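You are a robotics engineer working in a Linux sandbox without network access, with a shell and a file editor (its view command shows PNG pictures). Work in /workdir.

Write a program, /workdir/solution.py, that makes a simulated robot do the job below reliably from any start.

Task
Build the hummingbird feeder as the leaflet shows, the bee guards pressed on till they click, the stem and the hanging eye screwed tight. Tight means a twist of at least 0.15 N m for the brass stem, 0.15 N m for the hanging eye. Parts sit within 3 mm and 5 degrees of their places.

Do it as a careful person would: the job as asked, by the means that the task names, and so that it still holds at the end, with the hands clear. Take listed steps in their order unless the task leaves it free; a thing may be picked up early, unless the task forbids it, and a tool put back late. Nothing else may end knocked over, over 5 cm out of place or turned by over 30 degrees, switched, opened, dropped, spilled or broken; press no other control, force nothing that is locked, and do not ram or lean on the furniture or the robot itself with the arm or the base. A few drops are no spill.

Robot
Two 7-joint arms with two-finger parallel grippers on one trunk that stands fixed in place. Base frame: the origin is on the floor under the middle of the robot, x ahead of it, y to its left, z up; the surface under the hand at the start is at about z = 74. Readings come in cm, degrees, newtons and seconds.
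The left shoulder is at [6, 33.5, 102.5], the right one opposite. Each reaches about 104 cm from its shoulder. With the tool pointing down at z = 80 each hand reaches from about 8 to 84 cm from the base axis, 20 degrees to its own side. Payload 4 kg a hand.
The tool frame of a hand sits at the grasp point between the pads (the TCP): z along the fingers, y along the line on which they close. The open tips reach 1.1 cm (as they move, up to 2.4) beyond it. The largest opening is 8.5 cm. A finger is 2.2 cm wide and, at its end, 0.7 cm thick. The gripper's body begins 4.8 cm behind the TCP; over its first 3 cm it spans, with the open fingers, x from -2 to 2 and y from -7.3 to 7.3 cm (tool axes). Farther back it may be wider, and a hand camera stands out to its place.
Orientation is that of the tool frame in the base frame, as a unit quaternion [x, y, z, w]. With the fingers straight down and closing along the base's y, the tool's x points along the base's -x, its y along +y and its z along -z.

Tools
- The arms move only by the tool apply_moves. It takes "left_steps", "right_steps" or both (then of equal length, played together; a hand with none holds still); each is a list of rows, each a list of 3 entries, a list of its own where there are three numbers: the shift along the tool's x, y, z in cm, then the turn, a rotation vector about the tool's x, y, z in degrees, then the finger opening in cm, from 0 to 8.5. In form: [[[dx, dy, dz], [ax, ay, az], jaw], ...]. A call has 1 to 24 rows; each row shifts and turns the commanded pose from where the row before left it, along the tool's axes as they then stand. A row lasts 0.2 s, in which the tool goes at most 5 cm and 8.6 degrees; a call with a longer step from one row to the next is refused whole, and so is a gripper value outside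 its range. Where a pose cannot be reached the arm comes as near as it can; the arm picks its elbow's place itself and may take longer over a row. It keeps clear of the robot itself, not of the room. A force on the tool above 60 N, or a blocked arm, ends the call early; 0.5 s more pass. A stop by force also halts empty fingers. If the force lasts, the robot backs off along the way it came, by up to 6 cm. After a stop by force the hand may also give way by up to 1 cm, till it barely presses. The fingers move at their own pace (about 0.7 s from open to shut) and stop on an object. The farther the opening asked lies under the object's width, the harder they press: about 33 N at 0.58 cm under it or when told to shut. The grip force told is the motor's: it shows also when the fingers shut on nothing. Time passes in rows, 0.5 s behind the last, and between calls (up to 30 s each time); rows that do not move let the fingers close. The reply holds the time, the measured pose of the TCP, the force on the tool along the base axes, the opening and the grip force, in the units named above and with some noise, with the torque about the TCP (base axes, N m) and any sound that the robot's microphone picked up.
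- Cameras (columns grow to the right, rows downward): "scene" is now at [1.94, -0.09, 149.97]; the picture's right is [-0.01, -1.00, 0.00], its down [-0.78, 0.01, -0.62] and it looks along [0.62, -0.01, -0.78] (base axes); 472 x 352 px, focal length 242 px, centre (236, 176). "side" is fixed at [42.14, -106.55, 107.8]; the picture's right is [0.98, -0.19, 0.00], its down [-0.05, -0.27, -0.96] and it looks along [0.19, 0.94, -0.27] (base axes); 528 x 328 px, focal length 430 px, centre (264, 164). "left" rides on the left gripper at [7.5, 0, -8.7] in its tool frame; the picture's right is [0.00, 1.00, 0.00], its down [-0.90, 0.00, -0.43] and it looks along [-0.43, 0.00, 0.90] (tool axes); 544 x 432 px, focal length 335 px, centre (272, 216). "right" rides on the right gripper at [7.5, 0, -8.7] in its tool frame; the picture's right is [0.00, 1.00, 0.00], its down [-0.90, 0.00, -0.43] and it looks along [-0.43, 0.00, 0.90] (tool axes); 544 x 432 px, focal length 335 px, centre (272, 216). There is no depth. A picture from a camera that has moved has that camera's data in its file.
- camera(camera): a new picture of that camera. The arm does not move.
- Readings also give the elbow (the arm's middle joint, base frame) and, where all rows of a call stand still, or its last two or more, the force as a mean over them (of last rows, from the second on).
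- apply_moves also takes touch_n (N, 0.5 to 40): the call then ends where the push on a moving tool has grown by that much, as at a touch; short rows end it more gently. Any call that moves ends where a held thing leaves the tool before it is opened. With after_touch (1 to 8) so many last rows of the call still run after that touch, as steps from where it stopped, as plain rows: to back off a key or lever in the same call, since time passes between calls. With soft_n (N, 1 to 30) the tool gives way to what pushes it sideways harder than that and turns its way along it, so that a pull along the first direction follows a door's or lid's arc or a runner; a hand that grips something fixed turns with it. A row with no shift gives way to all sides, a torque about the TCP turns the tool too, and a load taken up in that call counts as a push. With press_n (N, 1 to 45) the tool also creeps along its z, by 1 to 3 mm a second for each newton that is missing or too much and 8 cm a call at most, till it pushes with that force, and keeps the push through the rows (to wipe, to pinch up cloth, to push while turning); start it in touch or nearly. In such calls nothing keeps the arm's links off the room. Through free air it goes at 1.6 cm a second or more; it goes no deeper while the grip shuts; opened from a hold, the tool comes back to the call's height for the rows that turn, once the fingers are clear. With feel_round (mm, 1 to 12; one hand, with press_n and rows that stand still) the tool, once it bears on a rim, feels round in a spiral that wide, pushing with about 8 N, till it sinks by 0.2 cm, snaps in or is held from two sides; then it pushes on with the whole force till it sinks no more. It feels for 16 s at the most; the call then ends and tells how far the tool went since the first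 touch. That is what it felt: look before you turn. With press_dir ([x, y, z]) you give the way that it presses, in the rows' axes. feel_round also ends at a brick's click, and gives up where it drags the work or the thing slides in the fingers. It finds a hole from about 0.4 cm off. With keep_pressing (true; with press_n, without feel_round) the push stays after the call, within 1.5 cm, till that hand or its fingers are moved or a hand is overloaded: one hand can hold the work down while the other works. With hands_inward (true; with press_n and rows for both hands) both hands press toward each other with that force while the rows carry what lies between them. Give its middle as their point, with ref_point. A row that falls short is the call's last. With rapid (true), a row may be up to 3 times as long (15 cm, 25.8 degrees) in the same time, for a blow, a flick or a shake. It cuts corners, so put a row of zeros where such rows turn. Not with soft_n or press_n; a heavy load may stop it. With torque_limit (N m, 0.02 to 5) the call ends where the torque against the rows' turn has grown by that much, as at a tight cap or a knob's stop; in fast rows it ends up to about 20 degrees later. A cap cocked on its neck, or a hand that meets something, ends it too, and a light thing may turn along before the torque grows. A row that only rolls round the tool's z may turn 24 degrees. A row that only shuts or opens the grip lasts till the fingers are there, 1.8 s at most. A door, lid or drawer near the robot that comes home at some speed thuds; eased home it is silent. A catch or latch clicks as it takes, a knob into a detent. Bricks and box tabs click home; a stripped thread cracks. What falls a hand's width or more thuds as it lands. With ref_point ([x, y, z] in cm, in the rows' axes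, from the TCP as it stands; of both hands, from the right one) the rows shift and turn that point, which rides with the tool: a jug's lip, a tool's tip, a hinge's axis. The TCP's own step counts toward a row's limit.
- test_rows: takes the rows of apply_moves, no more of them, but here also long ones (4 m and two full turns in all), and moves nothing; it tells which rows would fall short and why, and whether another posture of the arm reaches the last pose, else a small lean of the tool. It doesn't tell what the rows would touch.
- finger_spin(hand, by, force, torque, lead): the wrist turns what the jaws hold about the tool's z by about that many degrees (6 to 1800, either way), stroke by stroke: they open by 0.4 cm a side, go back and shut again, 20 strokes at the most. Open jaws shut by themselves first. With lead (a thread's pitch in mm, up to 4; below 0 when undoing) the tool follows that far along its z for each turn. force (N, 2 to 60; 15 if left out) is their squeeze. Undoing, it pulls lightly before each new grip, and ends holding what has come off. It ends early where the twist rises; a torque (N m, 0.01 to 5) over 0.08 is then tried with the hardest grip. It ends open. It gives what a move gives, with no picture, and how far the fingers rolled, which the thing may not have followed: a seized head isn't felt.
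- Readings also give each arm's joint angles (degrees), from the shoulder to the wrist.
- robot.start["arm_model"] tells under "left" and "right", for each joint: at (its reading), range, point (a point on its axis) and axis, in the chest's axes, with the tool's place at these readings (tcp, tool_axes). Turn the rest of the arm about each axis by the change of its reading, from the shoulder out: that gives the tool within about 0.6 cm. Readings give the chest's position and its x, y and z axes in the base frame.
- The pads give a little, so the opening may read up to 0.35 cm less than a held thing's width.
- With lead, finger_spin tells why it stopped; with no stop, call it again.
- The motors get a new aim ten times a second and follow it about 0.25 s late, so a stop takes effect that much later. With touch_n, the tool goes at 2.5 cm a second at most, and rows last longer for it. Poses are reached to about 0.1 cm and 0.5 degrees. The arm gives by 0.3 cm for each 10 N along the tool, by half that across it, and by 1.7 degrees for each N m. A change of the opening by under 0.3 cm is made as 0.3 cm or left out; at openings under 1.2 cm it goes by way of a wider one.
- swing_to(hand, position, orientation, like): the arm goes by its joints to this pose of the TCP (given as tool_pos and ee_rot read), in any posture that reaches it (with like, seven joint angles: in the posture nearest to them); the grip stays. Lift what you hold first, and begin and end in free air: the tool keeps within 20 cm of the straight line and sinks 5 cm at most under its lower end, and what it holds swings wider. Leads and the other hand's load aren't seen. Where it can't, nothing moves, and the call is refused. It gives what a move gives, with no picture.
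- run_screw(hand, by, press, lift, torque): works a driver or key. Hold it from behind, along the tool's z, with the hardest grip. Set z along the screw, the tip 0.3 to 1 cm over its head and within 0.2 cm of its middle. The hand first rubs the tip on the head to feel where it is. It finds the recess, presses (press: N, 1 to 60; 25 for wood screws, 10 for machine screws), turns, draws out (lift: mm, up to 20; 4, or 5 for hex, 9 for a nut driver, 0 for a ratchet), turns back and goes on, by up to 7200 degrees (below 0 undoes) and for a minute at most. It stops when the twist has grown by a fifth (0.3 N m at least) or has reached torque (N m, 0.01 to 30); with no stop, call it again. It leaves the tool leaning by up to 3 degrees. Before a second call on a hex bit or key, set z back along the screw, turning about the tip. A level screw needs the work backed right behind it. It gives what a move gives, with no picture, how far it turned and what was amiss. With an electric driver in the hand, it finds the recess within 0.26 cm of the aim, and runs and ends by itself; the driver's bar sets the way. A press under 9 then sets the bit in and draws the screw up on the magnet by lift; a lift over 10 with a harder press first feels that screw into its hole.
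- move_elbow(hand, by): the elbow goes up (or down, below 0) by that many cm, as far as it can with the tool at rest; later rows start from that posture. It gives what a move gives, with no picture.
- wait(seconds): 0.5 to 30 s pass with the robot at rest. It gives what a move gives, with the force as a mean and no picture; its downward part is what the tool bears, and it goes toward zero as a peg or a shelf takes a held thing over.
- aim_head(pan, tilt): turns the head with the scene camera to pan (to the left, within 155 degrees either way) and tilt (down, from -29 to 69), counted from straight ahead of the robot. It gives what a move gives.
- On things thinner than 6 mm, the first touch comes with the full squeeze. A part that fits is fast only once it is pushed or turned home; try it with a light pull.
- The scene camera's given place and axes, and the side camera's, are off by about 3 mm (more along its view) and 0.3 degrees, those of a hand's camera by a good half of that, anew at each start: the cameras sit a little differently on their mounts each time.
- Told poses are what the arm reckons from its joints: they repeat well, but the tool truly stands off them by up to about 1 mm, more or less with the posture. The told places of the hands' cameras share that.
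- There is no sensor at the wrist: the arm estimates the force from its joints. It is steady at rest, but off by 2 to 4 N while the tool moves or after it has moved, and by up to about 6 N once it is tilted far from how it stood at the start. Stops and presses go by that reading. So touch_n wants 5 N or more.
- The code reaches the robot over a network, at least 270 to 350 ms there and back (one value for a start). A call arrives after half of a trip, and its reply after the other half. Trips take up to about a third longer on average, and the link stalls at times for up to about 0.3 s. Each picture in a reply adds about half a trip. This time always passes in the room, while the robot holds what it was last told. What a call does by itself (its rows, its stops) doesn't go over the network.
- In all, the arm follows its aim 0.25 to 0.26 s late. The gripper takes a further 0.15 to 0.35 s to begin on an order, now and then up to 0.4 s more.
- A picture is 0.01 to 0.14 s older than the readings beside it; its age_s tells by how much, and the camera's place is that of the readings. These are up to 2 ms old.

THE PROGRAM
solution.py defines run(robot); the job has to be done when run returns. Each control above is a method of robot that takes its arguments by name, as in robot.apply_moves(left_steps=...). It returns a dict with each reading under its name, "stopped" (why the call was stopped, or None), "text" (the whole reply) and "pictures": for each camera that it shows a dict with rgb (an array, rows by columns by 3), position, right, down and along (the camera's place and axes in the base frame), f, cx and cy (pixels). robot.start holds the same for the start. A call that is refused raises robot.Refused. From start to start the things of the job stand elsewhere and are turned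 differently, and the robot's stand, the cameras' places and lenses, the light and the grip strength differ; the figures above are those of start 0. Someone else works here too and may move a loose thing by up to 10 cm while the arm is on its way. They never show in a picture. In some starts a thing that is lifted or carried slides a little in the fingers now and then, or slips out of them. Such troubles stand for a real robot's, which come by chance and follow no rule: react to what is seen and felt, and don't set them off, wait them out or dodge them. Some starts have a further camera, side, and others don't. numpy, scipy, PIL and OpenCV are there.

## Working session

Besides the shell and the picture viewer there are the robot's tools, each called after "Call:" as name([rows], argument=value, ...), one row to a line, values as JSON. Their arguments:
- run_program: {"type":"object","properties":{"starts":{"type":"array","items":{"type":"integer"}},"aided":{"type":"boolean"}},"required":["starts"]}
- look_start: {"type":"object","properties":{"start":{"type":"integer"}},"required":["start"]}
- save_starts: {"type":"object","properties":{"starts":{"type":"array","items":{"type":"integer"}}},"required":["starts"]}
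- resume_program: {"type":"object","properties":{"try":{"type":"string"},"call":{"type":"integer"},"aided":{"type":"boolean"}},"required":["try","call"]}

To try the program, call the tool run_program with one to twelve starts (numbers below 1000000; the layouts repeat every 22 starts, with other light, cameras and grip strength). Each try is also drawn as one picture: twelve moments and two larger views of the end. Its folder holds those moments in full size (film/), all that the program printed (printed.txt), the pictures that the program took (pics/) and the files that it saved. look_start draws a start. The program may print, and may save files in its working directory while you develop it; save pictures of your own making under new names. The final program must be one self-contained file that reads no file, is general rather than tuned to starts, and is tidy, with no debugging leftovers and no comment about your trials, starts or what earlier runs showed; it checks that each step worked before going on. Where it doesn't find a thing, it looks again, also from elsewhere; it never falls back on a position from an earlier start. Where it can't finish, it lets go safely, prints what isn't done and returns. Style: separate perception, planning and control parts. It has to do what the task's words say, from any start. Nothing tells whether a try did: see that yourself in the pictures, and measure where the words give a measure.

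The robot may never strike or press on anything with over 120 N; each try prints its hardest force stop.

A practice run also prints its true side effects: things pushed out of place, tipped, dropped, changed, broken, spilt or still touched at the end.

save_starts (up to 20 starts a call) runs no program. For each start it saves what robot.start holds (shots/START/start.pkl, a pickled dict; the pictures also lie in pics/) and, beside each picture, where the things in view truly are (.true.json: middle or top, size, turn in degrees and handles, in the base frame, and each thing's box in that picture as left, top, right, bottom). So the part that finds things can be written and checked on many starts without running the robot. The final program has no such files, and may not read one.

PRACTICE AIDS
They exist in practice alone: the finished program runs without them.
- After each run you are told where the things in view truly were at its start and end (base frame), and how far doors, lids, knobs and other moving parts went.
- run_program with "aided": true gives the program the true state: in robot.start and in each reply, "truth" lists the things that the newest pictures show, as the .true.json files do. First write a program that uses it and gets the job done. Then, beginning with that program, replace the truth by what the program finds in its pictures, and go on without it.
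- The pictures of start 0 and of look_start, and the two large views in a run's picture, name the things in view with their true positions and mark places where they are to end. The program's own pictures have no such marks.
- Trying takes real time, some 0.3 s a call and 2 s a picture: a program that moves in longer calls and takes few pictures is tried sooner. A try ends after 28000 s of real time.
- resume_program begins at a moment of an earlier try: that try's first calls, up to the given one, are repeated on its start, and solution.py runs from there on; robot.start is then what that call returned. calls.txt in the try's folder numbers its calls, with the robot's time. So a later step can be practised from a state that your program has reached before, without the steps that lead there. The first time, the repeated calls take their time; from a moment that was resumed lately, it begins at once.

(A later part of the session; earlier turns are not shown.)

```bash
cd /workdir; sed -n 1,420p src/b_perception.py
```

```text
# ======================================================================================
# Perception
# ======================================================================================

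COLOUR = {"dish": "pale", "ring": "red", "cover": "red", "moat": "red",
          "flower": "white", "guard": "gold", "stem": "gold", "eye": "gold"}
COUNT = {kind: 5 if kind in ("flower", "guard") else 1 for kind in COLOUR}
SPAN = {"dish": (11, 24), "ring": (13, 28), "cover": (11, 22), "moat": (4, 8),
        "flower": (2.2, 5), "guard": (1.1, 3.2), "stem": (2.4, 16), "eye": (2.4, 10)}
HOLES = {"flower": (1.2, 0.45, 0.9), "cover": (BOSS_TOP, 0.35, 0.8), "moat": (2.8, 0.35, 0.65)}
BRIGHT_RINGS = {"flower": (1.42, (1.05,), 1.22), "moat": (1.5, (2.2, 2.3, 2.4), 1.35)}
PORT_DOT = (0.15, 0.33)
ROSETTE = 0.31
STEM_OVER_RED = [drum(1.3, 1.25, 1.4)] + SHAPES["stem"][1:]  # the nut's side mirrors the cover
FALLEN_TILTS = {"stem": (95.4,), "eye": (103,), "guard": (90, 180), "moat": (86.4, 180), "flower": (79, 180)}


def grow(mask, pixels):
    kernel = cv2.getStructuringElement(cv2.MORPH_ELLIPSE, (2 * pixels + 1,) * 2)
    return cv2.dilate(mask.astype(np.uint8), kernel) > 0


def sample(image, pixels, order=1):
    return ndimage.map_coordinates(image, [pixels[..., 1], pixels[..., 0]], order=order, mode="nearest")


def edge_distance(mask):
    """Pixels from the mask's edge, negative inside."""
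    inside = mask.astype(np.uint8)
    return (cv2.distanceTransform(1 - inside, cv2.DIST_L2, 3).clip(0, 200)
            - cv2.distanceTransform(inside, cv2.DIST_L2, 3).clip(0, 200) + inside - 0.5)


def peak_of(grid, values, radius):
    """The middle of the highest peak of values on a grid, and its height."""
    peak, best = values.max(), grid[np.unravel_index(values.argmax(), values.shape)]
    weights = np.maximum(values - peak + 0.3 * abs(peak) + 1e-6, 0) * (gap(grid, best) < radius)
    return (grid * weights[..., None]).sum(axis=(0, 1)) / weights.sum(), peak


def camera_pose(picture):
    pose = shift(picture["position"])
    pose[:3, :3] = np.transpose([picture["right"], picture["down"], picture["along"]])
    return pose


def chroma(rgb):
    """Logarithms of red and of blue over green."""
    log = np.log(rgb + 10)
    return log[..., 0] - log[..., 1], log[..., 2] - log[..., 1]


def table_colour(picture):
    rgb = picture["rgb"].astype(np.float32)
    red, blue = chroma(rgb)
    return np.median(rgb[(red + blue < -0.15) & (abs(red - blue) < 0.25) & (rgb[..., 1] > 50)], axis=0)


class View:
    """A picture from a hand's camera, sorted by colour, with the camera's corrected place."""

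    def __init__(self, picture, tool, width, table, mount_error=(0, 0, 0)):
        self.tool = tool
        self.axes = np.array([picture["right"], picture["down"], picture["along"]], float)
        self.eye = np.array(picture["position"], float) + tool[:3, :3] @ mount_error
        self.focal = picture["f"]
        self.centre = np.array([picture["cx"], picture["cy"]]) - 0.5
        self.rgb = cv2.GaussianBlur(picture["rgb"].astype(np.float32), (0, 0), 0.6)
        self.size = self.rgb.shape[:2]
        red, blue = chroma(self.rgb)
        table_red, table_blue = chroma(table)
        light = self.rgb.max(axis=2) / table.max()
        gold = (blue < table_blue - 0.18) & (red < -1.2 * blue)
        ruddy = (red > 0.3) & ~gold
        green = (red + blue < 0.55 * (table_red + table_blue)) & ~gold & (light > 0.2)
        white = ~(gold | ruddy | green) & (light > 0.3)
        self.masks = {"gold": gold, "red": ruddy, "white": white, "pale": white | gold,
                      "table": green, "dark": light < 0.55}
        self.hidden = grow(self.draw([box(*b) for b in finger_boxes(width)], tool), 2)

    def without(self, covered):
        """This view with further pixels counted as hidden."""
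        view = copy.copy(self)
        view.hidden = self.hidden if covered is None else self.hidden | covered
        return view

    def behind(self, part):
        """This view with what a part covers counted as hidden."""
        return self.without(grow(self.draw(part.shape, part.pose), 4))

    def crop(self, low, high):
        """The part of this view between two corners, and its window in the whole."""
        low, high = np.maximum(low, 0).astype(int), np.maximum(high, 0).astype(int)
        window = np.s_[low[1]:high[1], low[0]:high[0]]
        view = copy.copy(self)
        view.centre, view.rgb, view.hidden = self.centre - low, self.rgb[window], self.hidden[window]
        view.masks = {name: mask[window] for name, mask in self.masks.items()}
        view.size = view.hidden.shape
        return view, window

    def project(self, points):
        local = (np.asarray(points) - self.eye) @ self.axes.T
        return self.centre + self.focal * local[..., :2] / np.maximum(local[..., 2:], 0.5)

    def scale(self, point):
        """Pixels to the centimetre at a point."""
        return self.focal / np.linalg.norm(point - self.eye)

    def on_level(self, pixels, height):
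        offsets = (np.asarray(pixels, float) - self.centre) / self.focal
        rays = offsets @ self.axes[:2] + self.axes[2]
        return self.eye + rays * (height - self.eye[2]) / np.minimum(rays[..., 2:], -0.02)

    def clear(self, pixels):
        """Which of these pixels lie in the picture and are not covered."""
        inside = ((pixels > 1) & (pixels < np.array(self.size[::-1]) - 2)).all(axis=-1)
        return inside & ~sample(self.hidden, pixels, 0)

    def hulls(self, shape, pose):
        """For each piece of a shape, the corners on its outline: in the part's frame and as pixels."""
        points = np.vstack(shape)
        pixels = self.project(carry(pose, points)).astype(np.float32)
        ends = np.cumsum([0] + [len(piece) for piece in shape])
        for first, last in zip(ends, ends[1:]):
            order = first + cv2.convexHull(pixels[first:last], returnPoints=False)[:, 0]
            yield points[order], pixels[order]

    def draw(self, shape, pose):
        image = np.zeros(self.size, np.uint8)
        for _, pixels in self.hulls(shape, pose):
            cv2.fillConvexPoly(image, np.round(pixels * 16).astype(np.int32), 1, shift=4)
        return image > 0

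    def outline(self, shape, pose):
        """Points of a shape, in its own frame, that make up the uncovered part of its silhouette here."""
        starts, ends, lengths = [], [], []
        for corners, pixels in self.hulls(shape, pose):
            starts.append(corners)
            ends.append(np.roll(corners, -1, axis=0))
            lengths.append(np.linalg.norm(np.roll(pixels, -1, axis=0) - pixels, axis=1))
        starts, ends = np.vstack(starts), np.vstack(ends)
        walked = np.r_[0, np.cumsum(np.minimum(np.concatenate(lengths), 300))]
        edge, share = np.divmod(np.interp(np.arange(0.01, walked[-1], 1.5), walked, np.arange(len(walked))), 1)
        edge = edge.astype(int)
        points = starts[edge] + share[:, None] * (ends[edge] - starts[edge])
        inner = ~grow(~self.draw(shape, pose), 1)
        pixels = self.project(carry(pose, points))
        return points[self.clear(pixels) & ~sample(inner, pixels, 0)]

    def share_seen(self, shape, pose):
        return self.clear(self.project(carry(pose, np.vstack(shape)))).mean()

    def overlap(self, shape, pose, mask):
        drawn = self.draw(shape, pose) & ~self.hidden
        return (drawn & mask).sum() / max(1, (drawn | mask & ~self.hidden).sum())

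    def fit(self, shape, pose, mask, *freedom, **options):
        return fit_shape([(self, mask)], shape, pose, *freedom, **options)

    def level_patch(self, image, point, reach, pitch):
        """A level square about a point: its grid, the image's values there, and which of them count."""
        steps = np.arange(-round(reach / pitch), round(reach / pitch) + 1) * pitch
        grid = point + steps[:, None, None] * X + steps[None, :, None] * Y
        pixels = self.project(grid).astype(np.float32)
        values = cv2.remap(image.astype(np.float32), pixels, None, cv2.INTER_LINEAR, borderMode=cv2.BORDER_REPLICATE)
        return grid, values, self.clear(pixels)

    def spot_contrast(self, point, radius, rim, reach):
        """How much darker than its rim a level disc is, for every place about a point."""
        pitch = 0.04
        grid, colours, clear = self.level_patch(self.rgb, point, reach + rim, pitch)
        near = np.arange(-round(rim / pitch), round(rim / pitch) + 1) * pitch
        distance, bearing = np.hypot(near[:, None], near), np.arctan2(near[:, None], near)

        def mean(kernel):
            return cv2.filter2D(np.log(colours + 15), -1, kernel / kernel.sum())

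        band = (distance > radius + pitch) & (distance <= rim)
        sides = np.array([mean(band & (np.cos(bearing - angle) > 0.7)) for angle in np.arange(6) * np.pi / 3])
        contrast = ((sides.min(axis=0) + sides.mean(axis=0)) / 2 - mean(distance <= radius)).max(axis=2)
        return grid, np.where(clear & (gap(grid, point) <= reach), contrast, -1)

    def dark_spot(self, point, radius, rim, reach):
        """The middle of the darkest level disc near a point, and its contrast."""
        return peak_of(*self.spot_contrast(point, radius, rim, reach), radius)

    def rosette(self, point, reach):
        """The middle of a level pattern of six dots round a seventh near a point, and its contrast."""
        pitch = 0.03
        grid, shade, clear = self.level_patch(np.log(self.rgb[..., 0] + 15), point, reach + 0.6, pitch)
        dots = cv2.GaussianBlur(shade, (0, 0), 0.13 / pitch) - cv2.GaussianBlur(shade, (0, 0), 0.04 / pitch)
        contrast = np.full(dots.shape, -1.0)
        for spin in range(0, 60, 10):
            offsets = [0 * X] + [ROSETTE / pitch * heading(spin + 60 * k) for k in range(6)]
            seven = np.array([np.roll(dots, -np.round(offset[:2]).astype(int), (0, 1)) for offset in offsets])
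            contrast = np.maximum(contrast, (seven.mean(axis=0) + seven.min(axis=0)) / 2)
        return peak_of(grid, np.where(clear & (gap(grid, point) <= reach), contrast, -1), 0.12)

    def share(self, colour, points):
        """The share of these points that shows a colour; None where most of them are hidden."""
        pixels = self.project(points)
        clear = self.clear(pixels)
        return sample(self.masks[colour], pixels[clear], 0).mean() if clear.mean() > 0.5 else None


def fit_shape(sights, shape, pose, shifts=(X, Y), turns=(), reach=4.0, pivot=(0, 0, 0)):
    """Moves a shape along and about the given axes till its silhouettes lie on the edges of (view, mask) pairs.

    Returns the pose and how well the silhouettes have found edges, from 0 to 1.
    """
    views, distances = [view for view, _ in sights], [edge_distance(mask) for _, mask in sights]
    shifts = np.reshape(shifts, (-1, 3))
    still = np.zeros(len(shifts) + len(turns))

    def moved(amounts):
        result = pose
        for axis, amount in zip(turns, amounts[len(shifts):]):
            result = turn(axis, 15 * amount, carry(pose, pivot)) @ result
        return shift(amounts[:len(shifts)] @ shifts) @ result

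    def misses(amounts):
        now = moved(amounts)
        return np.concatenate([sample(distance, view.project(carry(now, points)))
                               for view, distance, points in zip(views, distances, outlines)]).astype(float)

    def slopes(amounts):
        steps = 0.02 * np.eye(len(amounts))
        return np.array([misses(amounts + step) - misses(amounts - step) for step in steps]).T / 0.04

    for scale in (reach, max(1.5, reach / 3), 0.8):
        outlines = [view.outline(shape, pose) for view in views]
        if sum(map(len, outlines)) < 8:
            return pose, 0.0
        best = least_squares(misses, still, slopes, loss="cauchy", f_scale=scale, max_nfev=15, ftol=1e-3)
        pose = moved(best.x)
    return pose, 1 - np.mean(np.minimum(abs(best.fun) / max(3, 0.25 * views[0].scale(place_of(pose))), 1))


def mount_error(view, width):
    """How far the camera sits off its told place, judged by the open fingertips (tool axes)."""
    side, end = width / 2, finger_end(width)
    profile = [(1.07, end - 3.75)] + [(0.52 + 0.55 * x, end - 0.55 + 0.55 * z)
                                      for x, z, _ in map(heading, (0, 30, 60, 90))]
    pads = [np.vstack([box([-x, x], [sign * side, sign * (side + 0.7)], [z]) for x, z in profile])
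            for sign in (1, -1)]
    column, row = view.project(carry(view.tool, [1.1, side + 0.75, end]))
    rows, columns = np.indices(view.size)
    tips = copy.copy(view)
    tips.hidden = (rows > row + 100) | (rows > row + 12) & (abs(columns - view.centre[0]) > column - view.centre[0])
    dark = view.masks["dark"] & ~view.masks["red"] & ~view.masks["gold"]
    pose, quality = tips.fit(pads, view.tool, dark, (X, Y, Z), reach=8)
    return -place_of(inverse(view.tool) @ pose), quality


@dataclass(eq=False)
class Part:
    kind: str
    pose: np.ndarray
    quality: float = 1.0
    detail: float = 0.0

    @property
    def shape(self):
        return SHAPES[self.kind]

    @property
    def points(self):
        return carry(self.pose, CLOUD[self.kind])

    @property
    def middle(self):
        return carry(self.pose, HEIGHT[self.kind] / 2 * Z)

    @property
    def bottom(self):
        return self.points[:, 2].min()

    @property
    def standing(self):
        return self.kind in BIG or tilt_of(self.pose) < 25

    @property
    def inverted(self):
        return tilt_of(self.pose) > 155

    @property
    def lying(self):
        return not (self.standing or self.inverted)

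    def levelled(self):
        """This part as it would rest on the table, in the nearest attitude that it can keep there."""
        tilt = tilt_of(self.pose)
        usual = min((0, *FALLEN_TILTS.get(self.kind, ())), key=lambda usual: abs(usual - tilt))
        turned = Part(self.kind, turn(heading(azimuth(self.pose[:3, 2]) + 90), usual - tilt, self.middle) @ self.pose)
        return Part(self.kind, shift((TABLE - turned.bottom) * Z) @ turned.pose)


def resting(kind, place, tilt, direction):
    """The pose of a part that rests with its middle over a place and its axis tipped toward a direction."""
    pose = turn(Z, direction) @ turn(Y, tilt) @ shift(-HEIGHT[kind] / 2 * Z)
    return shift([place[0], place[1], TABLE - carry(pose, np.vstack(SHAPES[kind]))[:, 2].min()]) @ pose


def attitudes(kind):
    """The (tilt, direction) pairs to try for a loose part."""
    spins = {"eye": (0, 45, 90, 135), "flower": (0, 24, 48)}.get(kind, (0,))
    return [(tilt, direction) for tilt in (0, *FALLEN_TILTS.get(kind, ()))
            for direction in (range(0, 360, 20) if tilt % 180 else spins)]


def find_ring(view, guess, reach=14):
    """The perch ring within some reach of a guessed pose, at that height and turned as its spokes are."""
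    pitch = 0.15
    grid, red, clear = view.level_patch(view.masks["red"], carry(guess, PERCH_HEIGHT * Z), reach + 12, pitch)
    near = np.arange(-76, 77) * pitch
    off = np.hypot(near[:, None], near) - PERCH_RADIUS
    kernel = (abs(off) < 0.3) - 0.6 * (abs(abs(off) - 0.8) < 0.3)
    votes = cv2.filter2D(red * clear, -1, kernel.astype(np.float32)) * (gap(grid, place_of(guess)) < reach)
    pose = upright(grid[np.unravel_index(votes.argmax(), votes.shape)], guess[2, 3], azimuth(guess[:3, 0]))
    pose, quality = view.fit(PERCH, pose, view.masks["red"], reach=2)
    spins = np.arange(-36, 36, 1.0)
    spokes = [[radius * heading(spin + 72 * k) + 1.2 * Z for k in range(5) for radius in (8.9, 9.15, 9.4)]
              for spin in spins]
    pixels = view.project(carry(pose, spokes))
    clear = view.clear(pixels)
    score = (clear * (sample(view.masks["red"], pixels, 0) - 0.4)).sum(axis=1)
    spin = spins[np.argmax(ndimage.gaussian_filter1d(score, 1.5, mode="wrap"))] if score.max() > 1 else 0
    return Part("ring", pose @ turn(Z, spin), quality * (view.share_seen(PERCH, pose) > 0.2))


def settle(view, kind, pose, mask, reach=4.0):
    """Fits a resting part to a blob."""
    shape = SHAPES[kind]
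    if kind == "ring":
        pose, reach = find_ring(view, pose, 6).pose, 2
    round_one = kind in ("dish", "cover", "stem", "guard", "moat") and abs(pose[2, 2]) > 0.9
    pose, quality = view.fit(shape, pose, mask, turns=() if round_one else (Z,), reach=reach,
                             pivot=HEIGHT[kind] / 2 * Z)
    explained = grow(view.draw(shape, pose), 1 + int(view.scale(place_of(pose)) / 12))
    return Part(kind, pose, quality * explained[mask].mean())


def by_its_mark(view, part):
    """The pose of a standing part by the hole or the dots in its top; None if they aren't seen."""
    top = carry(part.pose, HEIGHT[part.kind] * Z)
    if part.kind == "guard":
        mark, contrast = view.rosette(top, 0.7)
    else:
        top = carry(part.pose, HOLES[part.kind][0] * Z)
        mark, contrast = view.dark_spot(top, *HOLES[part.kind][1:], 0.9)
    return shift(mark - top) @ part.pose if contrast > (0.085 if part.kind == "guard" else 0.13) else None


def has_bright_ring(view, part):
    """Whether a ring on top of a part is much brighter than what lies next to it: a moat's rim or a flower's foot."""
    beside, rings, ratio = BRIGHT_RINGS[part.kind]
    circles = [circle(radius, HEIGHT[part.kind] / 2 - 0.1, part.middle) for radius in (beside, *rings)]
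    shades = [np.median(sample(view.rgb[..., 0], view.project(points))) for points in circles]
    return max(shades[1:]) > ratio * (shades[0] + 1)


def marks_agree(view, part):
    """How well the dark places on a guard agree with its dots or its bore, from -1 to 1; 0 from the side."""
    scale, body = view.scale(part.middle), ~grow(~view.draw(part.shape, part.pose), 1)
    shade = (view.rgb[..., 0] + 10) * body
    disc = cv2.getStructuringElement(cv2.MORPH_ELLIPSE, (int(scale) | 1,) * 2)
    dark = body * np.maximum(0.85 - shade / np.maximum(cv2.morphologyEx(shade, cv2.MORPH_CLOSE, disc), 1), 0)
    facing = part.pose[:3, 2] @ unit(view.eye - part.middle)
    end, depth = (HEIGHT["guard"], 0.1) if facing > 0 else (0, 0.4)
    due = depth * body * view.draw([circle(0.44, end)], part.pose)
    dark, due = (cv2.GaussianBlur(image.astype(np.float32), (0, 0), 0.14 * scale) for image in (dark, due))
    agreement = 4 * (dark * due).sum() / ((dark ** 2).sum() + (due ** 2).sum() + 1e-6) - 1
    return agreement * np.clip(4 * abs(facing) - 1.6, 0, 1)


def sharpen(view, part):
    """Corrects the pose of a part by its clearest feature, and rates it lower where that is missing."""
    if part.kind in BRIGHT_RINGS and not part.lying and (
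            has_bright_ring(view, part) != (part.standing if part.kind == "moat" else part.inverted)):
        return Part(part.kind, part.pose, part.quality / 2)
    if part.kind == "guard" and view.scale(part.middle) > 12:
        part = Part(part.kind, part.pose, part.quality + 0.12 * marks_agree(view, part))
    if part.kind in ON_PORT and part.standing:
        pose = by_its_mark(view, part)
        if pose is not None:
            return Part(part.kind, pose, part.quality + 0.15)
        return Part(part.kind, part.pose, part.quality * (0.75 if view.scale(part.middle) > 16 else 1))
    if part.kind == "dish" and view.share_seen(ROD, part.pose) == 1:
        pose, quality = view.fit(ROD, part.pose, view.masks["gold"])
        if quality > 0.55 and gap(place_of(pose), place_of(part.pose)) < 1.5:
            return Part(part.kind, pose, max(part.quality, 0.7))
    return Part(part.kind, part.pose, part.quality * (0.6 if part.kind == "dish" else 1))


def identify(view, blob, kinds):
    """The part, of one of these kinds, that best explains a blob."""
    pixels = np.argwhere(blob)[:, ::-1]
    spots = view.on_level(cv2.convexHull(pixels)[:, 0], TABLE + 1)
    span = 2 * cv2.minEnclosingCircle(spots[:, :2].astype(np.float32))[1]
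    middle = (pixels.min(axis=0) + pixels.max(axis=0)) / 2
    guesses = []
    for kind in (kind for kind in kinds if SPAN[kind][0] < span < SPAN[kind][1]):
        parts = []
        for tilt, direction in attitudes(kind):
            height = Part(kind, resting(kind, (0, 0), tilt, direction)).middle[2]
            place = view.on_level(middle, height) if span < 11 else (spots.min(axis=0) + spots.max(axis=0)) / 2
            parts.append(Part(kind, resting(kind, place, tilt, direction)))
        parts.sort(key=lambda part: -view.overlap(part.shape, part.pose, blob))
        lying = [part for part in parts if part.lying]
        tries = [*[part for part in parts if part.standing][:1], *[part for part in parts if part.inverted][:1],
                 *lying[:2], *[part for part in lying if part.pose[:3, 2] @ lying[0].pose[:3, 2] < -0.5][:2]]
        guesses += [sharpen(view, settle(view, kind, part.pose, blob, max(4, np.ptp(pixels) / 20))) for part in tries]
    lead = 0.04 if view.scale(spots[0]) > 13 else 0.2
    return max(guesses, default=None, key=lambda part: part.quality + lead * (
        part.lying if part.kind in THREAD_TRAVEL else part.standing))


def find_parts(view, covered=None):
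```

```bash
cd /workdir; sed -n 420,760p src/b_perception.py
```

```text
def find_parts(view, covered=None):
    """The loose parts that lie on the table in this view."""
    view = view.without(covered)
    found = []
    for colour in ("red", "pale", "white", "gold"):
        mask = (view.masks[colour] & ~view.hidden).astype(np.uint8)
        if colour in ("pale", "white"):
            mask = cv2.morphologyEx(mask, cv2.MORPH_OPEN, np.ones((3, 3), np.uint8))
        count, labels, stats, middles = cv2.connectedComponentsWithStats(grow(mask, 1).astype(np.uint8))
        labels *= mask
        steep = gap(view.on_level(middles, TABLE), view.eye) < 1.7 * (view.eye[2] - TABLE)
        for label in (label for label in range(1, count) if stats[label, 4] > 70 and steep[label]):
            corner, extent = stats[label, :2], stats[label, 2:4]
            near, window = view.crop(corner - 12 - extent // 3, corner + extent + 12 + extent // 3)
            blob = labels[window] == label
            if colour in ("pale", "white"):
                blob = ndimage.binary_fill_holes(blob)
            rim = grow(blob, 4) & ~grow(blob, 2) & ~near.hidden
            if near.masks["table"][rim].sum() <= 0.6 * rim.sum():
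                continue
            part = identify(near, blob, [kind for kind in COLOUR if COLOUR[kind] == colour])
            if part and part.quality > 0.5:
                seen = view.share_seen(part.shape, part.pose)
                if seen > (0.55 if part.kind in BIG else 0.9):
                    part.quality *= seen
                    found.append(part)
    return found


def measure_held(view, part):
    """The pose of a part between the fingers, free to have shifted on the level; None if it isn't made out."""
    if part.kind in (*HOLES, "guard") and part.standing:
        return by_its_mark(view, part)
    shapes = {"dish": [ROD], "stem": [part.shape, STEM_OVER_RED]}.get(part.kind, [part.shape])
    mask = view.masks["gold" if part.kind == "dish" else COLOUR[part.kind]]
    guess = find_ring(view, part.pose, 2).pose if part.kind == "ring" else part.pose
    pose, quality = max((view.fit(shape, guess, mask, reach=6) for shape in shapes), key=lambda fit: fit[1])
    return pose if quality > 0.4 else None


def has_slid(view, part):
    """Whether a held part has moved in the fingers; one that sinks seems to come toward the camera."""
    pose = measure_held(view, part)
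    if pose is None:
        return True
    moved = place_of(pose) - place_of(part.pose)
    return moved @ view.tool[:3, 0] > 0.22 or np.linalg.norm(moved) > 0.55


class Feeder:
    """What has been built so far: where it stands and how it is turned (port 0 lies on its x)."""

    def __init__(self, place):
        self.pose = upright(place, TABLE)
        self.fitted = {"dish": np.eye(4)}
        self.ports = [0] * 5

    @property
    def place(self):
        return place_of(self.pose)

    def seat(self, kind, port=None):
        offset = 0 * X if port is None else PORT_RADIUS * heading(72 * port)
        return self.pose @ shift(offset + SEAT[kind] * Z)

    def part(self, kind):
        return Part(kind, self.pose @ self.fitted[kind])

    def add(self, kind, pose=None, port=None):
        """Enters a part on its seat, turned as in the given pose."""
        if port is None:
            spin = 0 if pose is None else azimuth(pose[:3, 0]) - azimuth(self.pose[:3, 0])
            self.fitted[kind] = shift(SEAT[kind] * Z) @ turn(Z, spin * (kind != "cover"))
        else:
            self.ports[port] += 1

    def drop(self, kind, port):
        if port is None:
            del self.fitted[kind]
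        else:
            self.ports[port] -= 1

    def count(self, kind):
        return sum(part.kind == kind for part in self.parts())

    def free_ports(self, kind):
        if kind not in ON_PORT:
            return [None]
        return [port for port, count in enumerate(self.ports) if count == ON_PORT.index(kind)]

    def marks(self, port):
        """The points that have to be seen to find a port or the axis."""
        if port is None:
            return carry(self.pose, np.vstack(self.brass()))
        return carry(self.seat("cover", port), circle(0.6, PORT_TOP))

    def parts(self):
        return [self.part(kind) for kind in self.fitted] + [
            Part(kind, self.seat(kind, port)) for port, count in enumerate(self.ports) for kind in ON_PORT[:count]]

    def room_to(self, part):
        """How far a part is from the feeder's outline, as seen from above."""
        return gap(part.points, self.place).min() - max(RADIUS[kind] for kind in self.fitted)

    def silhouette(self, view):
        shapes = [carry(part.pose, piece) for part in self.parts() if part.kind != "ring" for piece in part.shape]
        if "ring" in self.fitted:
            shapes.append(carry(self.pose, drum(PERCH_RADIUS + 0.3, 2.5, 3.1)))
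        return grow(view.draw(shapes, np.eye(4)), 4)

    def correct(self, pose):
        """Takes a better pose of the dish and the cover, with the ring left where it was seen."""
        if "ring" in self.fitted:
            self.fitted["ring"] = inverse(pose) @ self.part("ring").pose
        self.pose = pose

    def follow(self, view):
        """Finds the feeder again: by the perch ring once that is on, and then by the brass on its axis."""
        if "ring" in self.fitted:
            ring = find_ring(view, self.part("ring").pose)
            if ring.quality < 0.45:
                return self.centre_on_brass(view, 1.0)
            self.pose = ring.pose @ inverse(self.fitted["ring"])
            self.centre_on_brass(view, 0.35)
            return True
        if self.centre_on_brass(view, 1.0):
            return True
        for dish in (part for part in find_parts(view) if part.kind == "dish"):
            self.pose = upright(place_of(dish.pose), TABLE)
            return self.centre_on_brass(view, 1.5)
        return False

    def brass(self):
        """The shape of the thread that stands out on top, in the feeder's frame."""
        top = max(self.fitted, key=lambda kind: self.fitted[kind][2, 3])
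        if top == "stem":
            return [carry(self.fitted[top], piece) for piece in SHAPES[top][2:]]
        if top == "moat":
            return [drum(0.25, SEAT["eye"], ENTRY["eye"])]
        return [drum(0.25, SEAT["stem"], ENTRY["stem"])] if top == "cover" else ROD

    def centre_on_brass(self, view, limit):
        if "eye" in self.fitted or view.share_seen(self.brass(), self.pose) < 0.95:
            return False
        pose, quality = view.fit(self.brass(), self.pose, view.masks["gold"], reach=6)
        if quality < 0.55 or gap(place_of(pose), self.place) > limit:
            return False
        self.correct(pose)
        return True

    def find_ports(self, view):
        """Turns the feeder's frame to the ports, by their dots or their guards; tells whether they were seen."""
        spins = azimuth(self.pose[:3, 0]) + np.arange(-36, 36, 0.5)
        spots = self.place + [[PORT_RADIUS * heading(spin + 72 * port) for port in range(5)] for spin in spins]
        grid, contrast = view.spot_contrast(self.place + (SEAT["cover"] + PORT_TOP) * Z, *PORT_DOT, PORT_RADIUS + 0.4)
        cells = (spots - grid[0, 0]) / (grid[1, 1] - grid[0, 0] + Z)
        dots = sample(ndimage.gaussian_filter(ndimage.maximum_filter(contrast.clip(0), 7), 2), cells[..., 1::-1])
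        pixels = view.project(spots[:, :, None] + circle(0.7, SEAT["guard"] + 0.8))
        guards = (sample(view.masks["gold"], pixels, 0) & view.clear(pixels)).mean(axis=2) / 3
        score = np.sort(np.where(np.equal(self.ports, 2), guards, dots), axis=1)[:, 2:].mean(axis=1)
        score = ndimage.gaussian_filter1d(score, 3, mode="wrap")
        if score.max() > 0.1:
            self.correct(upright(self.place, TABLE, spins[score.argmax()]))
        return score.max() > 0.1

    def find_eye(self, view):
        """Sees which way the eye's ring faces; tells whether it was seen."""
        guesses = [self.seat("eye") @ turn(Z, spin) for spin in range(0, 180, 30)]
        fits = [view.fit(SHAPES["eye"][1:], pose, view.masks["gold"], (Z,), (Z,)) for pose in guesses]
        pose, quality = max(fits, key=lambda fit: fit[1])
        self.add("eye", pose)
        return quality > 0.45

    def port_place(self, view, port):
        """Where a port's dot is seen, or else where it should be."""
        top = self.seat("cover", port)[:3, 3] + PORT_TOP * Z
        dot, contrast = view.dark_spot(top, *PORT_DOT, 0.4)
        return dot if contrast > 0.12 else top

    def port_shows(self, view, port):
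        """How many parts a port is seen to bear; None where it is hidden."""
        tall = [carry(part.pose, piece) for part in self.parts() if part.kind in ("stem", "moat", "eye")
                for piece in part.shape]
        view = view.without(grow(view.draw(tall, np.eye(4)), 2) if tall else None)
        gold = view.share("gold", carry(self.seat("guard", port), circle(0.6, 1.3)))
        white = view.share("white", carry(self.seat("flower", port), circle(1.2, 1.2)))
        if gold is None or white is None:
            return None
        return 2 if gold > 0.7 else int(white > 0.6)

    def shows(self, view, kind, port):
        """Whether a part is seen on its seat."""
        if kind == "ring":
            ring = find_ring(view, self.part("ring").pose, 3)
            if not self.centre_on_brass(view, 1.5) or ring.quality < 0.6 or gap(ring.middle, self.place) > 0.3:
                return False
            self.fitted["ring"] = inverse(self.pose) @ ring.pose
            return True
        if not self.follow(view):
            return False
        if port is not None:
            return self.port_shows(view, port) == self.ports[port]
        if kind == "moat":
            return (view.share("red", carry(self.seat("moat"), circle(0.65, 0.1))) or 0) > 0.75
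        if kind == "stem":
            return self.centre_on_brass(view, 0.6)
        return self.find_ports(view) if kind == "cover" else self.find_eye(view)


class Scene:
    """What is known of the table top: the loose parts, the feeder, and the other things on it."""

    CELLS = np.stack(np.meshgrid(np.arange(15.0, 116), np.arange(-85.0, 86), [TABLE], indexing="ij"), -1)[:, :, 0]

    def __init__(self):
        self.loose = []
        self.feeder = None
        self.viewed = np.zeros(self.CELLS.shape[:2], bool)
        self.bare = self.viewed.copy()
        self.room = np.zeros(self.CELLS.shape[:2])
        self.foreign = np.zeros((0, 3))

    def known(self, kind):
        return [part for part in self.loose if part.kind == kind]

    def needed(self, kind):
        return COUNT[kind] - (self.feeder.count(kind) if self.feeder else 0)

    def missing(self, kind):
        """Whether a part of this kind is neither fitted nor known to lie somewhere."""
        return len(self.known(kind)) < self.needed(kind)

    def likeliest(self, kind):
        """The best seen parts of a kind, as many as are still needed."""
        return sorted(self.known(kind), key=lambda part: -part.quality)[:self.needed(kind)]

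    def remove(self, part):
        self.loose = [old for old in self.loose if old.kind != part.kind or gap(old.middle, part.middle) > 1.5]

    def note(self, view):
        """Brings the loose parts up to date with a view, and gives those seen in it."""
        if self.feeder:
            view = view.without(self.feeder.silhouette(view))
        self.loose = [part for part in self.loose if (view.share("table", part.points) or 0) < 0.9]
        seen = [part for part in find_parts(view) if not (self.feeder and self.feeder.room_to(part) < 0)]
        for part in seen:
            part.detail = part.quality * view.scale(part.middle)
            same = [old for old in self.loose if gap(old.middle, part.middle) < (6 if old.kind == part.kind in BIG else 1.5)]
            if not any(old.detail > part.detail and gap(old.middle, part.middle) < 1 for old in same):
                self.loose = [old for old in self.loose if old not in same] + [part]
        return seen

    def chart(self, view):
        pixels = view.project(self.CELLS)
        clear = view.clear(pixels)
        self.viewed |= clear
        self.bare |= clear & sample(view.masks["table"], pixels, 0)

    def finish_chart(self):
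        """Works out the free table top; what stands on it and is no part counts as tall."""
        top = self.bare.copy()
        for part in self.loose:
            top |= gap(self.CELLS, part.middle) < RADIUS[part.kind] + 2
        labels, _ = ndimage.label(ndimage.binary_opening(top))
        top = ndimage.binary_fill_holes(labels == np.bincount(labels[labels > 0]).argmax())
        hull = cv2.convexHull(cv2.findNonZero(top.astype(np.uint8)))
        within = cv2.fillConvexPoly(np.zeros(top.shape, np.uint8), hull, 1) > 0
        foreign = ndimage.binary_opening(within & self.viewed & ~top, np.ones((3, 3)))
        edge = self.CELLS[foreign & ~ndimage.binary_erosion(foreign)]
        self.foreign = (edge + np.arange(1, 34, 2)[:, None, None] * Z).reshape(-1, 3)
        self.room = ndimage.distance_transform_edt(np.pad(top, 1))[1:-1, 1:-1]

    def beyond_table(self, view):
        """The pixels that don't show the table top or what is on it."""
        spots = view.on_level(np.indices(view.size)[::-1].transpose(1, 2, 0), TABLE)
        return sample(self.room, (spots - self.CELLS[0, 0])[..., 1::-1]) < 2.5

    def relief(self, view, colour):
        """For each pixel, the top of the known piece that covers it, and whether that piece may show the colour."""
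        parts = self.feeder.parts() + [part for part in self.loose if gap(part.middle, self.feeder.place) < 28]
        pieces = [(carry(part.pose, piece), COLOUR[part.kind]) for part in parts for piece in part.shape]
        tops, alike = np.zeros(view.size), np.zeros(view.size, bool)
        for piece, own in sorted(pieces, key=lambda pair: pair[0][:, 2].max()):
            covered = view.draw([piece], np.eye(4))
            tops[covered] = piece[:, 2].max()
            alike[covered] = own in (colour, "gold") or own == "pale" and colour != "red"
        return tops, grow(alike, 3)

    def obstacles(self, but=()):
        """Points of everything on the table, but for the given loose parts and kinds of fitted parts."""
        parts = [part for part in self.loose if part not in but]
        parts += [part for part in (self.feeder.parts() if self.feeder else []) if part.kind not in but]
        return np.vstack([self.foreign] + [part.points for part in parts])


def carve(views, masks, reliefs, place, ceiling):
    """The largest lump of space about the feeder that shows in two of the masks and is not seen to be empty."""
    across, up = np.arange(-18, 18, 0.3), np.arange(0.3, ceiling, 0.3)
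    cells = place + np.stack(np.meshgrid(across, across, up, indexing="ij"), -1)
    votes, empty = np.zeros(cells.shape[:3], int), gap(cells, place) > np.where(up < 8, 18, 6)
    for view, mask, (tops, alike) in zip(views, masks, reliefs):
        pixels = view.project(cells)
        exposed = view.clear(pixels) & ~sample(alike, pixels, 0) & (sample(tops, pixels, 0) < cells[..., 2])
        shown = sample(grow(mask, 2), pixels, 0)
        votes += exposed & shown
        empty |= exposed & ~shown
    labels, count = ndimage.label((votes >= 2) & ~empty)
    weights = ndimage.sum_labels(np.maximum(votes - 1.7, 0), labels, np.arange(count + 1)) * (np.arange(count + 1) > 0)
    return cells[labels == weights.argmax()] if weights.max() > 30 else None


def find_stray(scene, views, kind):
    """A part that has come down on or beside the feeder, by views from several sides; None if there is none."""
    shape, core = SHAPES[kind], CLOUD[kind].mean(axis=0)
    views = [view.without(scene.beyond_table(view)) for view in views]
    reliefs = [scene.relief(view, COLOUR[kind]) for view in views]
    masks = [ndimage.binary_opening(view.masks[COLOUR[kind]] & ~alike & ~view.hidden)
             for view, (_, alike) in zip(views, reliefs)]
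    lump = carve(views, masks, reliefs, scene.feeder.place, SEAT[kind] + 4.5)
    if lump is None:
        return None
    centre = lump.mean(axis=0)
    sights = [(view.without(grow(alike | (tops > centre[2] + 0.3), 2)), mask & grow(view.draw([lump], np.eye(4)), 4))
              for view, mask, (tops, alike) in zip(views, masks, reliefs)]

    def agreement(pose):
        return np.mean([view.overlap(shape, pose, mask) for view, mask in sights])

    poses = [shift(centre) @ turn(Z, direction) @ turn(Y, tilt) @ shift(-core) for tilt, direction in attitudes(kind)]
    poses = poses[:1] + sorted(poses[1:], key=agreement)[-4:]
    fits = [fit_shape(sights, shape, pose, (X, Y, Z), (X, Y, Z), 3 * RADIUS[kind], core) for pose in poses]
    pose, quality = max(fits, key=lambda fit: fit[1] + agreement(fit[0]))
    stray = Part(kind, pose, quality)
    on_cover = "cover" in scene.feeder.fitted and gap(stray.points, scene.feeder.place).max() < 8.5
    support = TABLE + on_cover * (SEAT["cover"] + PLATE_TOP)
    if stray.bottom < support + 0.5:
        stray.pose = shift((support - stray.bottom) * Z) @ pose
    return stray if quality > 0.35 else None
```

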